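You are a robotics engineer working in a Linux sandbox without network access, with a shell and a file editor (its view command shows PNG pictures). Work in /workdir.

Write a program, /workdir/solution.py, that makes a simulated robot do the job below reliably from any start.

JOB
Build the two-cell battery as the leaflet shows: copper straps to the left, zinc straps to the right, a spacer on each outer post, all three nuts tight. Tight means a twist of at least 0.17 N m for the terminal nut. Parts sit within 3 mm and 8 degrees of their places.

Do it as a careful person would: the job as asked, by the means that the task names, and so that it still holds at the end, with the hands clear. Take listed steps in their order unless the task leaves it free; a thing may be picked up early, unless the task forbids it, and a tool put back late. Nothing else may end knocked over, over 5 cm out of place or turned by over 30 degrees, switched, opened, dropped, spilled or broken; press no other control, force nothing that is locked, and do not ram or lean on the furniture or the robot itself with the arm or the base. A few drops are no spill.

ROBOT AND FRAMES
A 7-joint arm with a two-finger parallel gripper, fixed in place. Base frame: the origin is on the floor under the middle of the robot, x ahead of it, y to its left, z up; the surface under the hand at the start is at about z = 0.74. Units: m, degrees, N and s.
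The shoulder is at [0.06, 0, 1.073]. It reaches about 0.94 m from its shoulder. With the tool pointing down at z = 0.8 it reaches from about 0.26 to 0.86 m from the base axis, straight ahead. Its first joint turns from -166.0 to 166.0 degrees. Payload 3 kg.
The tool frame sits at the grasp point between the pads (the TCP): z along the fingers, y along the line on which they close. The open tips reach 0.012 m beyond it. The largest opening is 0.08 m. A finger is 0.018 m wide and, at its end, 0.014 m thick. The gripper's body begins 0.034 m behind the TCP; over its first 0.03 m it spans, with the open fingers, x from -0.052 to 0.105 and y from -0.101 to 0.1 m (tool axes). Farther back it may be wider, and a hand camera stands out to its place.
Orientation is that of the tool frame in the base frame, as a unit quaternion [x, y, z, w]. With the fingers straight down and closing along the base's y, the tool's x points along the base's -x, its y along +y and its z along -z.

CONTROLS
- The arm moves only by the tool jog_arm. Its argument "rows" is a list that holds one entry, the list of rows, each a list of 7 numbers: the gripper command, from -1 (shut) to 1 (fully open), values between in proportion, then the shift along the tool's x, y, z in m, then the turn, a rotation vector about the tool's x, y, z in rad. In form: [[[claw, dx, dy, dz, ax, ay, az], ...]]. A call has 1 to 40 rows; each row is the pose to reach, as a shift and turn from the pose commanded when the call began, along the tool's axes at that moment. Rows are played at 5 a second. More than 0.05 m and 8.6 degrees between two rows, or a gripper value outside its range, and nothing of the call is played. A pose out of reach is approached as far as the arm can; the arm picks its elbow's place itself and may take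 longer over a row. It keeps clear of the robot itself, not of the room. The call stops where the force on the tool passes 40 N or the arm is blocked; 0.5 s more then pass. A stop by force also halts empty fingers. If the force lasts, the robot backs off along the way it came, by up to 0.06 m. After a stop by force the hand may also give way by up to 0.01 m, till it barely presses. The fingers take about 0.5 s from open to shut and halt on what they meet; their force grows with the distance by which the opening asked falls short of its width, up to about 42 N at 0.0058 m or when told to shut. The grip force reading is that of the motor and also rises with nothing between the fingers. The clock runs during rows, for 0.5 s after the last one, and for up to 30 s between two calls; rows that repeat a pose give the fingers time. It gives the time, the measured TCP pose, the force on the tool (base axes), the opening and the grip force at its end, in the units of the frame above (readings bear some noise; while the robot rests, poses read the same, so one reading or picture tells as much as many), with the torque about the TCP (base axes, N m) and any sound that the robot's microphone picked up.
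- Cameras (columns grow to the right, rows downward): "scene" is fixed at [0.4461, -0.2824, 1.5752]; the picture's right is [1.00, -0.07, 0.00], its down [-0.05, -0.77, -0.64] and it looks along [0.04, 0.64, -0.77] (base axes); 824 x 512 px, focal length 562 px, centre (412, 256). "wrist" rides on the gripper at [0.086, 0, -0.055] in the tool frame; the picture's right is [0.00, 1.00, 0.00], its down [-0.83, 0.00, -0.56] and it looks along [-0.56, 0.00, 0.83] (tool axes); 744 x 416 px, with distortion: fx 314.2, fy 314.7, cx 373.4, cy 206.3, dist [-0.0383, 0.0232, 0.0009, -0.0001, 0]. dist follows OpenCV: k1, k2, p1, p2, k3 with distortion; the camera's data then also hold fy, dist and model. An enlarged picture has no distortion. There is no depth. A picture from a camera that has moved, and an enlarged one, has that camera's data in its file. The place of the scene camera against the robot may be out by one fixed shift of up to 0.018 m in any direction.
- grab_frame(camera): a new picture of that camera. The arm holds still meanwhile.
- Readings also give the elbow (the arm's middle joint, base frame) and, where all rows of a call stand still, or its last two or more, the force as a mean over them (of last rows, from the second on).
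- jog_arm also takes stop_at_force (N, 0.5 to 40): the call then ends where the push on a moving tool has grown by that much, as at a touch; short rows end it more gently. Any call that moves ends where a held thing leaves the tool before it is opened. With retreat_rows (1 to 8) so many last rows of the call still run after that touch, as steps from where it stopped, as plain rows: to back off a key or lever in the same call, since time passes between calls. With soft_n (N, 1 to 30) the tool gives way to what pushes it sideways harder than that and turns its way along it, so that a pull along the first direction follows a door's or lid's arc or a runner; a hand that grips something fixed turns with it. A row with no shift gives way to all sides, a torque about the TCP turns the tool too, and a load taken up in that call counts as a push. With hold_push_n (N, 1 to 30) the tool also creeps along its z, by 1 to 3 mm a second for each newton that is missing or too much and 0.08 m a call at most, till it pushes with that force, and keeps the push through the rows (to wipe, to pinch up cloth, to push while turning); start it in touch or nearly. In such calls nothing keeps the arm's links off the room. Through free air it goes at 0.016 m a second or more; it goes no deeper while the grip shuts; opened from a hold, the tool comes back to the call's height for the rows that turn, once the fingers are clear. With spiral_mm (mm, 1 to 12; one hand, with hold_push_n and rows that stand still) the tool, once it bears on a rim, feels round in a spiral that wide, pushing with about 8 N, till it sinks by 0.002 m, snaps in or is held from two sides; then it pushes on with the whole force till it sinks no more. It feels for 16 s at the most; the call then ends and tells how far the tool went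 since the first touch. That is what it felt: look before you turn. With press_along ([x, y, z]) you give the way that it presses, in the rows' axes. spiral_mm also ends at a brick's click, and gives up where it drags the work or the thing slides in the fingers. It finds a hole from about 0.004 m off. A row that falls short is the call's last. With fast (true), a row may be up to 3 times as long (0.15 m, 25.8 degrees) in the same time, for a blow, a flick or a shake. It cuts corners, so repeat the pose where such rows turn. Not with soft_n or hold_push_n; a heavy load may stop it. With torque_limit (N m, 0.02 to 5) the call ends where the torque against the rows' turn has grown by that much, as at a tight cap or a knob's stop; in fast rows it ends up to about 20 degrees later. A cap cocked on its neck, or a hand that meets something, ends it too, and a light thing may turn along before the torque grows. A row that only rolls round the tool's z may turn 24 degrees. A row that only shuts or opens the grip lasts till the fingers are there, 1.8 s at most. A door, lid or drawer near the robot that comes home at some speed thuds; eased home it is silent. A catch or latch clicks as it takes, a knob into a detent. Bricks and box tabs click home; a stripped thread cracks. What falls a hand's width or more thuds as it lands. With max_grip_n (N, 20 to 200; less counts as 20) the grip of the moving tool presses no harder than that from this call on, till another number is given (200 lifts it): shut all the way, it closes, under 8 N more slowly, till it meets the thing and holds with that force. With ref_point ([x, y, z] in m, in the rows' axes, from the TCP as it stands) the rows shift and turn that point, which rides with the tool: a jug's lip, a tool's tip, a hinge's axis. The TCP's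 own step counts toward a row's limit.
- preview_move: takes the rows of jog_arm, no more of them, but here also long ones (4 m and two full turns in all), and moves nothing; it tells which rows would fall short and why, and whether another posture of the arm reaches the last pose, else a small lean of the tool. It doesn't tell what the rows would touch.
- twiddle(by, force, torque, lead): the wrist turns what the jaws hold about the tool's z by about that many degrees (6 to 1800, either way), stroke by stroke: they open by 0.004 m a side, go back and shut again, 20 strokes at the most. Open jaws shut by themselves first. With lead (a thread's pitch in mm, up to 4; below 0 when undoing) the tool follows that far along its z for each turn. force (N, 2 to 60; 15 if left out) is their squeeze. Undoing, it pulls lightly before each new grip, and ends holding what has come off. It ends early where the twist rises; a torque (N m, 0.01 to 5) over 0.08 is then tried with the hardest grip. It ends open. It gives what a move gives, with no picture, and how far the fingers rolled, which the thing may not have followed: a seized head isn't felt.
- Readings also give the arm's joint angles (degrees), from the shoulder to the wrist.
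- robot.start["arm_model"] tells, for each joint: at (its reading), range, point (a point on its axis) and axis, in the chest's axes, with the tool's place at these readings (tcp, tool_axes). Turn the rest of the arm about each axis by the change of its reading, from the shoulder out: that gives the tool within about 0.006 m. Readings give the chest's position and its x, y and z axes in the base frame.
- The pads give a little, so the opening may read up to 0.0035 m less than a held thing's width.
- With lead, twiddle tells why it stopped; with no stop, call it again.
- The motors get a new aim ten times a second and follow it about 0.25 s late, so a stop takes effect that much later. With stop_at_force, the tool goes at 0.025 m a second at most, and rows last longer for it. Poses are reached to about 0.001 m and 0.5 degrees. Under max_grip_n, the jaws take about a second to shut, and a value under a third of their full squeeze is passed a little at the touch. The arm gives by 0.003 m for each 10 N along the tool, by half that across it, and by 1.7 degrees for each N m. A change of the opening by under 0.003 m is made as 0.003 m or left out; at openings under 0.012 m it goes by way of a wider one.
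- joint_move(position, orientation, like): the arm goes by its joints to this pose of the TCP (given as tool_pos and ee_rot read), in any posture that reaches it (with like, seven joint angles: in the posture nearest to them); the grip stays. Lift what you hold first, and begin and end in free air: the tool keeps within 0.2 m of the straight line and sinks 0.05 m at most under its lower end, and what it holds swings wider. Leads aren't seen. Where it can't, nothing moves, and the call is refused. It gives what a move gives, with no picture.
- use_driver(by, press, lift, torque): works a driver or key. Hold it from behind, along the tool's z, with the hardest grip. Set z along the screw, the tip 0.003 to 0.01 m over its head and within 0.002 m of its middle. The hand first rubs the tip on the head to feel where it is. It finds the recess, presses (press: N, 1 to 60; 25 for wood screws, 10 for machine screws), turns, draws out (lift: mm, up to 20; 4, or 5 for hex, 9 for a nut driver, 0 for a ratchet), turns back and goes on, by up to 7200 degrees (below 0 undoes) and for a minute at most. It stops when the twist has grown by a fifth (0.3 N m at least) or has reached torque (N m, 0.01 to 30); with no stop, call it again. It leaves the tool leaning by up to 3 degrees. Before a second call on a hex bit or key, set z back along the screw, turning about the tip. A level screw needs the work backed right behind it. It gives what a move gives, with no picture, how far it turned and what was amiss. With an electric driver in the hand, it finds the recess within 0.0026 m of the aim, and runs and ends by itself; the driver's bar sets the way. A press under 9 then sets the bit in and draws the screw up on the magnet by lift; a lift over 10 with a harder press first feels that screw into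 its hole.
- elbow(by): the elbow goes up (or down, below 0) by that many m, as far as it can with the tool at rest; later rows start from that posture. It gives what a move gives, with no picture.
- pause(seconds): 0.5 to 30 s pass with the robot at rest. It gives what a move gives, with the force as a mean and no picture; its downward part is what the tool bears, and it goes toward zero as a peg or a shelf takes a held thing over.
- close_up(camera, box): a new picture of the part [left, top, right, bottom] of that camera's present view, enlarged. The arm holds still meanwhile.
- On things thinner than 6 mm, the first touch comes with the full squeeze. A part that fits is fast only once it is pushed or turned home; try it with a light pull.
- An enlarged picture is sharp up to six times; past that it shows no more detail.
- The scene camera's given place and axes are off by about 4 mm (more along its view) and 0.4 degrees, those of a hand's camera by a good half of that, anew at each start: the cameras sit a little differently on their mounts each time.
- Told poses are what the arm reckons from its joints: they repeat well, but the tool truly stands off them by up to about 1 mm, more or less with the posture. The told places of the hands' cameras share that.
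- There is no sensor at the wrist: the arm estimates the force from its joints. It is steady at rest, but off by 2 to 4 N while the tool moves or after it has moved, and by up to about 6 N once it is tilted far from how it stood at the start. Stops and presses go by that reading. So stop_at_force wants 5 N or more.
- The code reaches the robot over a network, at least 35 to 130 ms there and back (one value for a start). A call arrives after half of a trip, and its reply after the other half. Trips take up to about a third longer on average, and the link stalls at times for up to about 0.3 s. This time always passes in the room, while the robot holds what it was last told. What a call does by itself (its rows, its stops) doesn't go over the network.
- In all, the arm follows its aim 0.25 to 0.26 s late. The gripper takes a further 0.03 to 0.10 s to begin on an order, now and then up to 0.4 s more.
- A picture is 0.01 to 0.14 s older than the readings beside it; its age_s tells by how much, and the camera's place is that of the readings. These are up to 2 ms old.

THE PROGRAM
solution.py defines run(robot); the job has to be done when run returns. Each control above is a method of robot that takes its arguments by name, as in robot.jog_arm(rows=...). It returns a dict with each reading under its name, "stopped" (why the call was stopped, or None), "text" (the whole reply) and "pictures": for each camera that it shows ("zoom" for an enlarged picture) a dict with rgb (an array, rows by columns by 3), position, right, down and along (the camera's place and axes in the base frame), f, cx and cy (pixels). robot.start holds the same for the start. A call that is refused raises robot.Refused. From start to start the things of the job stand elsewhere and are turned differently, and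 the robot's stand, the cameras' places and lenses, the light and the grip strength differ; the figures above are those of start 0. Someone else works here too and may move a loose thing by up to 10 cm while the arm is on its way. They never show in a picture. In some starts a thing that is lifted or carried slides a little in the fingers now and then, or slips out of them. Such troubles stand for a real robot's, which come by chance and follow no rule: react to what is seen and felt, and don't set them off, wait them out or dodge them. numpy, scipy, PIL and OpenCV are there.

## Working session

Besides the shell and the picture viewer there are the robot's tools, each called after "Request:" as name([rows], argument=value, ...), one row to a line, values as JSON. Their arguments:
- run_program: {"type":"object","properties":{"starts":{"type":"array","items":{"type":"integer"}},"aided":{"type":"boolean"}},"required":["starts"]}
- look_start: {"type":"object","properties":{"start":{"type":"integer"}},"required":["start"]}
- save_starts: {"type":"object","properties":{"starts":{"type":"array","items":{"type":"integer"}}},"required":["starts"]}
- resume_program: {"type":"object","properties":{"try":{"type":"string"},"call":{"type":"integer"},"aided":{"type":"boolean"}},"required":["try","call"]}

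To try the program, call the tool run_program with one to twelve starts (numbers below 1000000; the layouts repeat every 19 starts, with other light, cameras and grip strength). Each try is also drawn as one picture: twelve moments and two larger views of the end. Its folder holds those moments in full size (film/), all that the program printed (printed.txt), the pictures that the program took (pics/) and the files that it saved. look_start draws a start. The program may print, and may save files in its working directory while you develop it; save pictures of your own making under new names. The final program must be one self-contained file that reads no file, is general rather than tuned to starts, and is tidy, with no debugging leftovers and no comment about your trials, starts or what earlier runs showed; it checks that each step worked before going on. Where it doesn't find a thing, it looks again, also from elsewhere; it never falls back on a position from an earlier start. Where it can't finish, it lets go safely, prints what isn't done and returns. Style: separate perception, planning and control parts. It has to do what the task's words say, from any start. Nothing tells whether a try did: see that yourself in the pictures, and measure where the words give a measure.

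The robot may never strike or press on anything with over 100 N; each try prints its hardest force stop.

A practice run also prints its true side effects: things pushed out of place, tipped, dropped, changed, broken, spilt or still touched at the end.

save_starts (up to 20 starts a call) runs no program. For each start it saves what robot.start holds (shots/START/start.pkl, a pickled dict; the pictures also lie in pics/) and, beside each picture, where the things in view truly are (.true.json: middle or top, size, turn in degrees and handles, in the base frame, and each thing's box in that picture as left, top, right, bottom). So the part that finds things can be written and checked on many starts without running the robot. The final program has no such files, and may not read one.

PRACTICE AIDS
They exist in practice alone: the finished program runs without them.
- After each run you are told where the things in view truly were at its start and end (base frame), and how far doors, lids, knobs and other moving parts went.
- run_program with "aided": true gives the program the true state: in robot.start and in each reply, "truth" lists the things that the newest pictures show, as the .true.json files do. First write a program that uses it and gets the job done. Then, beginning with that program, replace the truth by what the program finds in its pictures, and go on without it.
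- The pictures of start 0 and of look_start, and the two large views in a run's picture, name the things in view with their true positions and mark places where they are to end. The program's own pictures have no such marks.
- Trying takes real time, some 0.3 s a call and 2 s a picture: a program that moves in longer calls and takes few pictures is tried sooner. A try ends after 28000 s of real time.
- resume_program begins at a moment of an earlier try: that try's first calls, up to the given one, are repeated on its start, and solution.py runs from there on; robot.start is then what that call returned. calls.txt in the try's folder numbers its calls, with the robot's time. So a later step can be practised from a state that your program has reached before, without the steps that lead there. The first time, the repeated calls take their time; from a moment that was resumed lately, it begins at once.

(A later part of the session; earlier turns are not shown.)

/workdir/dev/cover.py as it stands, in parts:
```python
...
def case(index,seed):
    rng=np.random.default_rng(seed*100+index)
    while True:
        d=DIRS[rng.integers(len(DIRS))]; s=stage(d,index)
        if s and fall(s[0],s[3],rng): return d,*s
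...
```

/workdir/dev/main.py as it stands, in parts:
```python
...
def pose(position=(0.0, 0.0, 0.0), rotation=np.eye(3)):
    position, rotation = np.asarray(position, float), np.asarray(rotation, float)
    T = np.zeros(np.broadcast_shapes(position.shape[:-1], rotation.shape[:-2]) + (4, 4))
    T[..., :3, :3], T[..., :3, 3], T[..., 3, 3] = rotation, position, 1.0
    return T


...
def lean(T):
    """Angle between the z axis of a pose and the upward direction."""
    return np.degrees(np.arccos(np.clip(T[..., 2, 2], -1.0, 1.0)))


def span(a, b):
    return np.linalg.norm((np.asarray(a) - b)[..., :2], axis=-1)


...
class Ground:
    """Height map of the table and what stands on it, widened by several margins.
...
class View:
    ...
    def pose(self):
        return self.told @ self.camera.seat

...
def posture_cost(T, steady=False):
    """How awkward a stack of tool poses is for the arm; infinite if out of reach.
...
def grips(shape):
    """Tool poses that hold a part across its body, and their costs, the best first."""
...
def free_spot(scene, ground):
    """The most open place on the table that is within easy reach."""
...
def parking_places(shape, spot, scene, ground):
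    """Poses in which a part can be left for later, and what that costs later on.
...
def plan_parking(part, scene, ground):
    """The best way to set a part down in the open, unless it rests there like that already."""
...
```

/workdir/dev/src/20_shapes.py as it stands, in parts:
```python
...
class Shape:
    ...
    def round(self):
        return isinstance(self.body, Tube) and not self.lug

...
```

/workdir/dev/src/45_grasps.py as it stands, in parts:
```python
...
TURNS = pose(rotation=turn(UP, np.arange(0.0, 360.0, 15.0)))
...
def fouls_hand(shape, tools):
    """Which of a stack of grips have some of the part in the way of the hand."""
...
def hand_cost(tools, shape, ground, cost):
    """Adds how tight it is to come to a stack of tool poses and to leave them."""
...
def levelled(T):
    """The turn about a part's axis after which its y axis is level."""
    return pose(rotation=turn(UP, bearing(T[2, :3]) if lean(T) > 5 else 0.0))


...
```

```bash
cd /workdir; cat dev/harness.py dev/cover.py dev/stub.py dev/sum.sh dev/lg.sh dev/build.py dev/edit.py; cat dev/tools.py
```

```text
"""Development wrapper: logs calls, saves views, logs fits against the truth."""
import sys,time,pickle,cv2,numpy as np,os,resource,traceback
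sys.path.insert(0,'/workdir/dev')
cv2.setNumThreads(1)
np.set_printoptions(precision=4,suppress=True,linewidth=200)
OUT=sys.stdout
DROP={}; MOCK=None
class Spy:
    def __init__(s,robot): s.r=robot; s.start=robot.start; s.Refused=robot.Refused; s.n=0; s.last=robot.start; s.truth=robot.start.get('truth'); s.t=robot.start['t']; s.armed=False; s.rng=np.random.default_rng(int(abs(sum(robot.start['joint angles']))*10)+int(robot.start['pictures']['wrist']['f']*100))
    def __getattr__(s,name):
        f=getattr(s.r,name)
        def call(**kw):
            if name=='jog_arm' and s.armed and len(kw)==1 and len(kw['rows'][0])>8:
                s.armed=False; rows=kw['rows'][0]; w=s.last['width']
                far=np.linalg.norm(np.array(rows)[:,1:4],axis=1)
                k=int(np.argmax(far>min(s.rng.choice([.03,.05,.07,.09,.11,.12]),far.max()-1e-6)))
                k=min(k,len(rows)-4); claw=min(1,2*(w+.012)/.08-1)
                print('INJECT at',far[k].round(3))
                r=f(rows=[rows[:k]+[[claw]+x[1:] for x in rows[k:k+3]]+[[-1]+rows[k+2][1:]]*3]); s.n+=1; s.last=r
                r=dict(r); r['stopped']='the held thing left the tool'; return r
            r=f(**kw); s.n+=1
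            if 'tool_pos' in r: s.last=r
            if r.get('truth'): s.truth=r['truth']
            if name not in('close_up','preview_move'):
                o={k:v for k,v in kw.items() if k!='rows'}
                extra={k:v for k,v in r.items() if k not in STD}
                o.pop('press_along',0)
                print('#%d %s n=%d %s t=%.0f p=%s F=%s M=%.2f g=%.0f w=%.4f j=%s %s %s'%(s.n,name[:3],len(kw.get('rows',[[]])[0]),o or '',r['t'],r['tool_pos'],r['wrist_force'],r['moment'][2],r['grip_force'],r['width'],[round(j) for j in r['joint angles']],'STOP '+r['stopped'] if r['stopped'] else '',extra or ''))
            return r
        return call
STD={'stopped','text','t','tool_pos','ee_rot','wrist_force','moment','width','grip_force','joint angles','elbow','chest position','chest axes','pictures','truth','scene','wrist','mean force',"joints allow a turn about the tool's z of"}
TN={'jar':'battery jar','copper sleeve':'copper sleeve','porous pot':'porous pot','zinc rod':'zinc rod','spacer':'spacer washer','nut':'terminal nut','parts board':'parts board','rod block':'rod block','leaflet':'leaflet'}
def mm(v): return '['+' '.join('%.1f'%(1000*x) for x in v)+']'
def setup(M,robot):
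    sys.stdout=open('log.txt','w',buffering=1)
    spy=Spy(robot); look=M.Arm.look; count=[0]
    def logged(self,points=None):
        v=look(self,points); v.name='v%03d'%count[0]; count[0]+=1
        cv2.imwrite(v.name+'.png',v.rgb[:,:,::-1],[cv2.IMWRITE_PNG_COMPRESSION,1])
        pickle.dump(dict(position=v.told[:3,3],right=v.told[:3,0],down=v.told[:3,1],along=v.told[:3,2],f=v.f,cx=v.centre[0]+.5,cy=v.centre[1]+.5,tp=self.tool[:3,3],tR=self.tool[:3,:3],w=self.width,truth=spy.truth,seat=self.camera.seat,cast=self.camera.cast),open(v.name+'.pkl','wb'))
        print('#%d look %s f=%.0f'%(spy.n,v.name,v.f)); return v
    M.Arm.look=logged
    def versus(shape,T):
        c=[t for t in spy.truth or [] if t['name']==TN.get(shape.name)]
        if not c: return ''
        P=M.apply(T,shape.hull); mid=(P.min(0)+P.max(0))/2
        if shape.lug and M.lean(T)<10: mid=M.apply(T,(shape.hull.min(0)+shape.hull.max(0))/2)
        t=min(c,key=lambda t:np.linalg.norm(mid-t['centre']))
        s='TRUTH d=%s tilt %s'%(mm(mid-t['centre']),t['tilt'])
        if shape.lug: s+=' dyaw %.1f'%M.wrap(M.bearing(T[:3,0])-t['yaw']-(180 if shape is M.SLEEVE else 0))
        return s
    depth=[0]; fits=[]
    def traced(name):
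        f=getattr(M,name)
        def g(*a,**k):
            depth[0]+=1
            try: r=f(*a,**k)
            finally: depth[0]-=1
            if depth[0]==0:
                shape=a[0]
                if name=='search':
                    print('  search',shape.name,'anyhow' if len(a)>4 and a[4] else '',' | '.join('q%.2f s%.1f %s l%.0f %s'%(x.quality,x.seen,x.pose[:3,3].round(3),M.lean(x.pose),versus(shape,x.pose)) for x in r[:5]))
                elif name!='calibrate':
                    guess,views=(a[1]@a[2],[a[3]]) if name=='locate_held' else (a[1],a[2])
                    d=M.invert(guess)@r.pose
                    fits.append((name,shape.name,[v.name for v in views],guess,r.pose,r.quality,r.seen,[(s.name,T) for s,T in (k.get('others') or (a[-1] if name!='fit_shape' else []))]))
                    pickle.dump(fits,open('fits.pkl','wb'))
                    print('  %s %s q%.2f s%.2f moved %s rot %s lean %.1f %s'%(name,shape.name,r.quality,r.seen,mm(M.apply(r.pose,shape.middle)-M.apply(guess,shape.middle)),np.degrees(M.Rotation.from_matrix(d[:3,:3]).as_rotvec()).round(1),M.lean(r.pose),versus(shape,r.pose)))
            return r
        setattr(M,name,g)
    for n in('search','locate','locate_held','fit_shape','calibrate'): traced(n)
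    choose=M.Builder.choose
    def chosen(self,seat):
        sc=self.scene
        pickle.dump(dict(table=sc.table,size=sc.table_size,things=[(t.shape.name,t.pose) for t in sc.things],settled=[t.settled for t in sc.things],seat=self.arm.camera.seat,cast=self.arm.camera.cast),open('scene.pkl' if not os.path.exists('scene.pkl') else 'scene_%d.pkl'%spy.n,'wb'))
        out=choose(self,seat); t,direct=out; a,b=t.part.pose@t.grip,t.target@t.grip
        print('== %s %s cost %.1f depth %.4f off %.4f tilt %.0f/%.0f roll %.0f/%.0f r %.2f at %s  [%s]'%(seat.name,'direct' if direct else 'STAGE',t.cost,t.part.shape.body.high-t.grip[2,3]+.012,M.span(t.grip[:3,3],0),180-M.lean(a),180-M.lean(b),*[M.swing_and_yaw(x)[1]-M.azimuth(x[:3,3]) for x in (a,b)],M.span(a[:3,3],M.SHOULDER),t.part.pose[:3,3].round(3),usage()))
        return out
    M.Builder.choose=chosen
    sits=M.sits
    def sat(part,seat,base):
        r=sits(part,seat,base); off=M.invert(base@seat.pose)@part.pose
        if sys._getframe(1).f_code.co_name!='fill': return r
        print('  SITS' if r else '  NOT SEATED',seat.name,mm(off[:3,3]),'lean %.1f yaw %.1f'%(M.lean(off),M.bearing(off[:3,0]) if part.shape.lug else 0)); return r
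    M.sits=sat
    pick=M.Builder.pick; done=set()
    def picked(self,transfer):
        pick(self,transfer); seat=self.todo[0].name
        if seat not in done and spy.rng.random()<DROP.get(transfer.part.shape.name,0): spy.armed=True
        done.add(seat)
    M.Builder.pick=picked
    if MOCK:
        tighten=M.Builder.tighten
        M.Builder.tighten=lambda self,nut,seat: tighten(self,nut,seat) if seat.name in MOCK else True
    def say(*a):
        print('!!',*a); print(*a,file=OUT)
    M.print=say
    return spy
T0=time.time()
def usage():
    u=resource.getrusage(resource.RUSAGE_SELF); return 'real %.0f cpu %.0f s %.0f MB'%(time.time()-T0,u.ru_utime+u.ru_stime,u.ru_maxrss/1024)
def run(M,robot):
    spy=setup(M,robot)
    try: M.run(spy)
    except Exception:
        traceback.print_exc(file=sys.stdout); raise
    finally: print('END',usage()); print(usage(),'sim',spy.last['t'],file=OUT)
"""Offline: random fallen poses, planned to the seat with perfect execution."""
import sys; sys.path.insert(0,'/workdir/dev')
from tools import *
import copy,collections
cv2.setNumThreads(1)
DIRS=[d for d in sorted(glob.glob('/workdir/runs/01[0347]_*')) if glob.glob(d+'/scene.pkl')]
def stage(d,index):
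    scene,_=load_scene(d); base=scene.all(BASE)[0]; base.settled=True; seats=leaflet_steps()
    for seat in seats[:index]:
        c=[t for t in scene.all(seat.shape) if not t.settled]
        if not c: return None
        t=min(c,key=lambda t:span(t.pose[:3,3],SHOULDER))
        if t.shape is ROD: scene.sockets.append(t.pose)
        t.pose=base.pose@seat.pose; t.settled=True
    c=[t for t in scene.all(seats[index].shape) if not t.settled]
    if not c: return None
    for t in c[1:]: t.settled=True
    return scene,base,seats[index],c[0]
def fall(scene,part,rng):
    sh=part.shape; g=Ground(scene,[part]); p0=part.pose[:3,3].copy()
    if sh is ROD: scene.sockets.append(part.pose.copy())
    depth,half=scene.table_size/[1,2]
    def ok(T):
        c=apply(invert(scene.table),apply(T,sh.middle))
        P=apply(T,sh.skin[::3]); h=g.height(P); h=np.where(h>1.5,TABLE_Z,h)
        return .01<c[0]<depth-.01 and abs(c[1])<half-.01 and (P[:,2]-h).min()>-.0015
    for _ in range(300):
        u=rng.random()
        st=lying_stances(sh)[rng.integers(2)]
        if sh is NUT and u<.6 or sh is JAR and u<.15: st=turn(EY,180.)
        if sh is SPACER: st=np.eye(3)
        spot=np.r_[p0[:2]+rng.normal(size=2)*.05,TABLE_Z]
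        if sh in(NUT,SPACER): spot[2]=min(g.height(spot),TABLE_Z+.013)
        T=resting_on(spot,sh,st[None])[rng.integers(24)]
        if not ok(T): continue
        if sh.round and abs(lean(T)-90)<5 and rng.random()<.6:
            d=np.cross(UP,T[:3,2])*rng.choice([-1,1])
            for k in range(60):
                if not ok(shifted(T,d*.002)): break
                T=shifted(T,d*.002)
            c=apply(invert(scene.table),apply(T,sh.middle))
            if not(.013<c[0]<depth-.013 and abs(c[1])<half-.013): continue
        part.pose=T; return True
def solve(scene,base,seat):
    out=[]
    for k in range(7):
        t=plan_step(seat,base.pose,scene)
        if t is None: return out+['NONE'],False
        if hasattr(t,'way'):
            out.append('drag'); t.part.pose=shifted(t.part.pose,t.way); continue
        out.append('%s%s%.0f>%.0f(%.0f)'%('' if t.part.shape is seat.shape else t.part.shape.name+' ','S' if t.seat else 'p',lean(t.part.pose),lean(t.target),t.cost))
        g=Ground(scene,[t.part]); a=t.part.pose@t.grip; b=shifted(t.target,UP*(CARRY_Z-apply(t.target,t.part.shape.hull)[:,2].min()))@t.grip
        home=pose(apply(scene.table,(.2,0,1.0)),hand_rotation(azimuth(apply(scene.table,(.2,0,1.0)))))
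        if route(home,backed_off(a),scene,Ground(scene)) is None: return out+['NOROUTE1'],False
        if route(a,b,scene,g,apply(invert(t.grip),t.part.shape.hull)) is None: return out+['NOROUTE2'],False
        if t.seat: return out,True
        t.part.pose=upright(t.target,np.zeros(3)) if lean(t.target)<20 else t.target
        scene.sockets=[s for s in scene.sockets if span(s[:3,3],t.target[:3,3])>.01]
    return out+['LOOP'],False
def case(index,seed):
    rng=np.random.default_rng(seed*100+index)
    while True:
        d=DIRS[rng.integers(len(DIRS))]; s=stage(d,index)
        if s and fall(s[0],s[3],rng): return d,*s
if __name__=='__main__':
    n=int(sys.argv[1])
    for index in map(int,sys.argv[2:]):
        good=0
        for seed in range(n):
            d,scene,base,seat,part=case(index,seed); t0=time.time()
            at=apply(invert(scene.table),apply(part.pose,part.shape.middle))
            out,ok=solve(scene,base,seat); good+=ok
            print(index,seed,d[-7:],seat.name,at[:2].round(2),' '.join(out),'%.0fs'%(time.time()-t0),flush=True)
        print('==',seat.name,good,'/',n)
import sys; sys.path.insert(0,'/workdir/dev')
import harness, main
harness.DROP={}
harness.MOCK=None
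def run(robot): harness.run(main,robot)
#!/bin/bash
# sum.sh run... : plans and setbacks in brief
for r in "$@"; do echo "--- $r"; awk '/^== /{printf "%s%s%s", (n++?" | ":""), substr($2,1,1) substr($3,1,3), ($0~/STAGE/?"*":"")} /hold_push/{printf " GROPE"} /^!! /{printf " <%s>", substr($0,index($0,":")+2,28)} /locate_held/{h++} /^== /{h=0} /locate_held/&&h>2{printf "+"} END{print ""}' runs/$r/log.txt; done
#!/bin/bash
# lg.sh run from-pattern nlines : compact log excerpt
grep -A$3 -m1 -E "$2" runs/$1/log.txt | sed -e "s/{'stop_at_force': 8.0}/feel/" -e 's/ j=\[[^]]*\]//' -e 's/STOP stopped in/STOP/' -e 's/: the force on the tool changed by as much.*/ touch/' -e 's/, / /g' | cut -c1-${4:-170}
import glob
src=''.join(open(f).read() for f in sorted(glob.glob('/workdir/dev/src/*.py'))).rstrip()+'\n'
open('/workdir/dev/main.py','w').write(src)
def sub(f,a,b,n=1):
    p='/workdir/dev/src/'+f; s=open(p).read(); assert s.count(a)>=1,(f,a)
    if n==1: assert s.count(a)==1,(f,a,s.count(a))
    open(p,'w').write(s.replace(a,b))
import sys,pickle,cv2,numpy as np,glob,time
sys.path.insert(0,'/workdir/dev')
import build
import main as M
from main import *
from mont import mont
np.set_printoptions(precision=4,suppress=True,linewidth=160)
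def fingers_of(T,w):
    out=[]
    for s in(1,-1):
        for lo,hi in(((-.0095,0,-.008),(.0095,.0145,.0125)),):
            out.append(apply(T,grid([lo[0],hi[0]],s*(w/2+np.array([lo[1],hi[1]])),[lo[2],hi[2]])))
        out.append(apply(T,np.r_[grid([-.0105,.0105],s*(w/2+np.array([.005,.017])),[-.004]),grid([-.012,.012],s*(w/2+np.array([.008,.030])),[-.035])]))
    return out
def lv(name,cam):
    p=pickle.load(open(name+'.pkl','rb')); p['rgb']=cv2.imread(name+'.png')[:,:,::-1].copy()
    T=pose(p['tp'],p['tR']); v=View(p,cam,fingers_of(T,p['w'])); v.truth=p['truth']; v.tool=T; v.w=p['w']; return v
def draw(v,items,mask=True,gain=1.0):
    im=np.clip(v.rgb[:,:,::-1]*gain,0,255).astype(np.uint8).copy()
    if mask:
        cs,_=cv2.findContours(np.isfinite(v.cover).astype(np.uint8),0,1); cv2.drawContours(im,cs,-1,(255,0,255),1)
    for shape,T in items:
        P,t,_=visible_edges(shape,T,v,())
        for u,w in v.project(P)[0]: cv2.circle(im,(int(round(u)),int(round(w))),0 if v.f<400 else 1,(0,255,0),-1)
    return im
NAMES={'battery jar':JAR,'copper sleeve':SLEEVE,'porous pot':POT,'zinc rod':ROD,'spacer washer':SPACER,'terminal nut':NUT,'parts board':BOARD,'rod block':BLOCK}
def true_pose(t):
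    s=NAMES[t['name']]; c=np.array(t['centre']); y=t['yaw']; c[2]=t['foot_top_z'][0]
    if s is SLEEVE: c=c+.01725*heading(y); y+=180
    if s is ROD: c=c-.026*heading(y)
    return s,pose(c,turn(UP,y))
BASES={1:(.492,.451,-45),14:(.494,.523,-45),9:(.564,.379,-45),7:(.344,-.458,-135)}
KEY={'jar':'battery jar','sleeve':'copper sleeve','pot':'porous pot','rod':'zinc rod','washer':'spacer washer','nut':'terminal nut'}
def centre_truth(v,name):
    return min((t for t in v.truth if t['name']==name),key=lambda t:np.linalg.norm(v.project(np.array(t['centre']))[0]-[v.width/2,v.height/2]))
def calibrated(s,pre='cal'):
    cam=Camera(); x,y,a=BASES[s]; B=pose([x,y,.74],turn(UP,a))
    vs=[lv(f'/workdir/runs/009_start{s}/{pre}{k}',cam) for k in range(3)]
    for _ in range(2): B=calibrate(cam,B,vs)
    return cam,B,vs
def load_scene(d):
    sc=pickle.load(open(d+'/scene.pkl','rb')); S={s.name:s for s in (*PARTS,BASE,BOARD,BLOCK,LEAFLET)}
    scene=Scene(sc['table'],sc['size'],[Thing(S[n],T) for n,T in sc['things']])
    cam=Camera(); cam.seat=sc['seat']; cam.cast=sc['cast']
    return scene,cam
def all_truth(d,n=10):
    tr={}
    for f in sorted(glob.glob(d+'/v*.pkl'))[:n]:
        for t in pickle.load(open(f,'rb'))['truth'] or []:
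            tr[(t['name'],tuple(np.round(t['centre'],2)))]=t
    return list(tr.values())
SHAPES={s.name:s for s in (*PARTS,BASE,BOARD,BLOCK,LEAFLET,POST)}
def rv(d,name):
    p=pickle.load(open(f'{d}/{name}.pkl','rb')); cam=Camera(); cam.seat=p['seat']; cam.cast=p['cast']
    p['rgb']=cv2.imread(f'{d}/{name}.png')[:,:,::-1].copy(); T=pose(p['tp'],p['tR'])
    corners=[grid(*zip(np.add(b.low,-.0007),np.add(b.high,.0007))) for b in fingers(p['w'],p['w'])]
    v=View(p,cam,[apply(T,c) for c in corners]); v.truth=p['truth']; v.tool=T; v.w=p['w']; v.name=name; return v
def fits_of(d,name):
    return [dict(kind=k,shape=SHAPES[s],guess=g,pose=T,q=q,seen=se,others=[(SHAPES[n],P) for n,P in o]) for k,s,vs,g,T,q,se,o in pickle.load(open(d+'/fits.pkl','rb')) if name in vs]
def overlay(v,items,scale=2,gain=1.0,size=(760,560)):
    k=min(size[0]/v.width,size[1]/v.height)
    im=cv2.resize(np.clip(v.rgb[:,:,::-1]*gain,0,255).astype(np.uint8),None,fx=k,fy=k,interpolation=cv2.INTER_CUBIC)
    for it,col in zip(items,[(0,255,0),(255,255,0),(0,0,255),(255,0,255)]*9):
        P,t,_=visible_edges(it[0],it[1],v,it[2] if len(it)>2 else ())
        for u,w in (v.project(P)[0]+.5)*k-.5: cv2.circle(im,(int(round(u)),int(round(w))),1,col,-1)
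    cv2.putText(im,v.name,(5,18),0,.6,(255,255,255),1)
    out=np.zeros((size[1],size[0],3),np.uint8); out[:im.shape[0],:im.shape[1]]=im[:size[1],:size[0]]; return out
def sheet(ims,cols=2,out='/tmp/m.png'):
    ims=ims+[np.zeros_like(ims[0])]*(-len(ims)%cols)
    cv2.imwrite(out,np.vstack([np.hstack(ims[k:k+cols]) for k in range(0,len(ims),cols)]))
```

```bash
cd /workdir/dev; cat > /tmp/n1.py <<'E'
import sys; sys.path.insert(0,'/workdir/dev')
from cover import *
for seed in range(8):
    d,scene,base,seat,part=case(11,seed)
    g=Ground(scene,[part]); spot=free_spot(scene,g)
    places,costs=parking_places(NUT,spot,scene,g)
    print(seed,d[-8:],'lean',lean(part.pose).round(),'z',part.pose[2,3].round(3),'r',span(part.pose[:3,3],SHOULDER).round(2),'finite',[(l,int(np.isfinite(costs[np.abs(lean(places)-l)<3]).sum())) for l in(0,12,90)], costs[np.isfinite(costs)].max())
    t=plan_parking(part,scene,g); print('   ',t.cost,None if t.target is None else lean(t.target))
print([(round(180-lean(g)),round(g[2,3]*1000,1),round(c,1)) for g,c in grips(NUT)][:60])
E
python /tmp/n1.py
```

```text
0 _start23 lean 90.0 z 0.752 r 0.62 finite [(0, 24), (12, 48), (90, 26)] 20.383162847001536
    inf None
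1 _start50 lean 180.0 z 0.754 r 0.52 finite [(0, 24), (12, 48), (90, 26)] 20.525108963159038
    inf None
2 _start23 lean 180.0 z 0.754 r 0.59 finite [(0, 24), (12, 48), (90, 26)] 20.383162847001536
    inf None
3 _start39 lean 180.0 z 0.766 r 0.59 finite [(0, 24), (12, 48), (90, 28)] 20.900899723376014
    inf None
4 _start27 lean 90.0 z 0.76 r 0.51 finite [(0, 24), (12, 48), (90, 24)] 20.774457636092116
    inf None
5 4_start8 lean 180.0 z 0.754 r 0.4 finite [(0, 24), (12, 48), (90, 24)] 20.7744583764005
    inf None
6 _start45 lean 90.0 z 0.751 r 0.5 finite [(0, 24), (12, 48), (90, 16)] 20.555635337930774
    inf None
7 _start39 lean 180.0 z 0.754 r 0.55 finite [(0, 24), (12, 48), (90, 28)] 20.900899723376014
    inf None
[(0, np.float64(13.0), np.float64(0.1)), (180, np.float64(5.0), np.float64(0.1)), (180, np.float64(2.5), np.float64(0.2)), (0, np.float64(15.5), np.float64(0.2)), (180, np.float64(10.0), np.float64(0.2)), (0, np.float64(8.0), np.float64(0.2)), (180, np.float64(5.0), np.float64(0.4)), (180, np.float64(5.0), np.float64(0.4)), (0, np.float64(13.0), np.float64(0.4)), (0, np.float64(13.0), np.float64(0.4)), (180, np.float64(2.5), np.float64(0.4)), (180, np.float64(2.5), np.float64(0.4)), (0, np.float64(15.5), np.float64(0.4)), (0, np.float64(15.5), np.float64(0.4)), (0, np.float64(8.0), np.float64(0.4)), (180, np.float64(10.0), np.float64(0.4)), (180, np.float64(10.0), np.float64(0.4)), (0, np.float64(8.0), np.float64(0.4)), (90, np.float64(12.5), np.float64(0.5)), (90, np.float64(12.5), np.float64(0.5)), (90, np.float64(10.0), np.float64(0.5)), (52, np.float64(15.5), np.float64(0.5)), (142, np.float64(2.0), np.float64(0.5)), (45, np.float64(15.8), np.float64(0.5)), (45, np.float64(15.8), np.float64(0.5)), (135, np.float64(2.2), np.float64(0.5)), (90, np.float64(10.0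), np.float64(0.5)), (128, np.float64(2.5), np.float64(0.5)), (10, np.float64(14.4), np.float64(0.5)), (38, np.float64(16.0), np.float64(0.5)), (142, np.float64(2.0), np.float64(0.5)), (52, np.float64(15.5), np.float64(0.5)), (128, np.float64(2.5), np.float64(0.5)), (38, np.float64(16.0), np.float64(0.5)), (135, np.float64(2.2), np.float64(0.5)), (10, np.float64(14.4), np.float64(0.5)), (20, np.float64(15.4), np.float64(0.5)), (60, np.float64(14.8), np.float64(0.5)), (160, np.float64(2.6), np.float64(0.5)), (60, np.float64(14.8), np.float64(0.5)), (160, np.float64(2.6), np.float64(0.5)), (30, np.float64(15.9), np.float64(0.5)), (30, np.float64(15.9), np.float64(0.5)), (20, np.float64(15.4), np.float64(0.5)), (38, np.float64(11.0), np.float64(0.6)), (10, np.float64(9.4), np.float64(0.6)), (20, np.float64(10.4), np.float64(0.6)), (128, np.float64(7.5), np.float64(0.6)), (142, np.float64(7.0), np.float64(0.6)), (10, np.float64(9.4), np.float64(0.6)), (30, np.float64(10.9), np.float64(0.6)), (38, np.float64(11.0), np.float64(0.6)), (45, np.float64(10.8), np.float64(0.6)), (90, np.float64(5.0), np.float64(0.6)), (30, np.float64(10.9), np.float64(0.6)), (135, np.float64(7.2), np.float64(0.6)), (142, np.float64(7.0), np.float64(0.6)), (20, np.float64(10.4), np.float64(0.6)), (60, np.float64(9.8), np.float64(0.6)), (60, np.float64(9.8), np.float64(0.6))]
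```

```bash
cd /workdir/dev; cat > /tmp/n2.py <<'E'
import sys; sys.path.insert(0,'/workdir/dev')
from cover import *
for seed in (0,2,6):
    d,scene,base,seat,part=case(11,seed)
    g=Ground(scene,[part]); spot=free_spot(scene,g)
    places,costs=parking_places(NUT,spot,scene,g)
    ok=np.isfinite(costs); places=places[ok]
    turns=levelled(part.pose)@TURNS
    print(seed,lean(part.pose),part.pose[:3,3])
    rows=[]
    for grip,flaw in grips(NUT):
        holds=turns@grip
        take=posture_cost(part.pose@holds); a=np.isfinite(take).sum()
        take=hand_cost(part.pose@holds,NUT,g,take); b=np.isfinite(take).sum()
        ends=places@grip; put=posture_cost(ends,True); c=np.isfinite(put).sum()
        put=hand_cost(ends,NUT,g,put); e=np.isfinite(put)
        if b: rows.append((round(180-lean(grip)),round(grip[2,3]*1e3,1),round(grip[0,3]*1e3,1),int(a),int(b),int(c),int(e.sum()),bool(fouls_hand(NUT,grip[None])[0]),sorted(set(lean(places[e]).round().astype(int).tolist()))))
    for r in rows[:25]: print('   ',r)
    print(len(rows))
E
python /tmp/n2.py | sed 's/np.float64//g'; diff <(sed -n '/^def grips/,/^def fouls/p' src_v1/45_grasps.py) <(sed -n '/^def grips/,/^def fouls/p' src/45_grasps.py); sed -n '/^def plan_regrasp/,/^def plan_set_down/p' src_v1/45_grasps.py
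```

```text
0 89.99999999999999 [0.3885 0.52   0.7516]
0
2 180.0 [0.3061 0.532  0.754 ]
    (180, (0.0), (-0.0), 20, 20, 0, 0, False, [])
    (180, (0.0), (3.0), 20, 20, 0, 0, False, [])
    (180, (0.0), (-3.0), 20, 20, 0, 0, False, [])
    (180, (0.0), (6.0), 20, 20, 0, 0, False, [])
    (180, (0.0), (-6.0), 20, 20, 0, 0, False, [])
    (135, (-2.8), (-1.4), 20, 12, 13, 0, False, [])
    (160, (-2.4), (2.3), 20, 20, 0, 0, False, [])
    (160, (-2.4), (-2.3), 20, 20, 0, 0, False, [])
    (128, (-2.5), (-1.6), 20, 9, 13, 0, False, [])
    (142, (-3.0), (-1.2), 20, 15, 13, 0, False, [])
    (180, (-2.5), (-0.0), 20, 20, 0, 0, False, [])
    (160, (-2.4), (-0.7), 20, 20, 0, 0, False, [])
    (160, (-2.4), (0.7), 20, 20, 0, 0, False, [])
    (180, (-2.5), (3.0), 20, 20, 0, 0, False, [])
    (180, (-2.5), (-3.0), 20, 20, 0, 0, False, [])
    (180, (-2.5), (6.0), 20, 20, 0, 0, False, [])
    (180, (-2.5), (-6.0), 20, 20, 0, 0, False, [])
    (135, (-5.3), (-1.4), 20, 13, 13, 0, False, [])
    (160, (-2.4), (-3.7), 20, 20, 0, 0, False, [])
    (128, (-2.5), (-4.6), 20, 9, 13, 0, False, [])
    (142, (-3.0), (1.8), 20, 15, 13, 0, False, [])
    (160, (-2.4), (3.7), 20, 20, 0, 0, False, [])
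22
6 89.99999999999999 [ 0.1927 -0.4808  0.7515]
0
def plan_regrasp(part, scene, ground):
    """The best way to set a part down in the open: upright, or else on its side."""
    spot = free_spot(scene, ground)
    tilts = [(0.0,), (12.0, -12.0)] + ([(90.0, -90.0)] if part.shape.round else [])
    for choice in tilts:
        targets = np.concatenate([resting_on(spot, part.shape, tilt) for tilt in choice])
        transfer = plan_transfer(part, targets, ground)
        if np.isfinite(transfer.cost):
            break
    transfer.cost += DETOUR_COST
    return transfer


def plan_set_down(load, scene):
```

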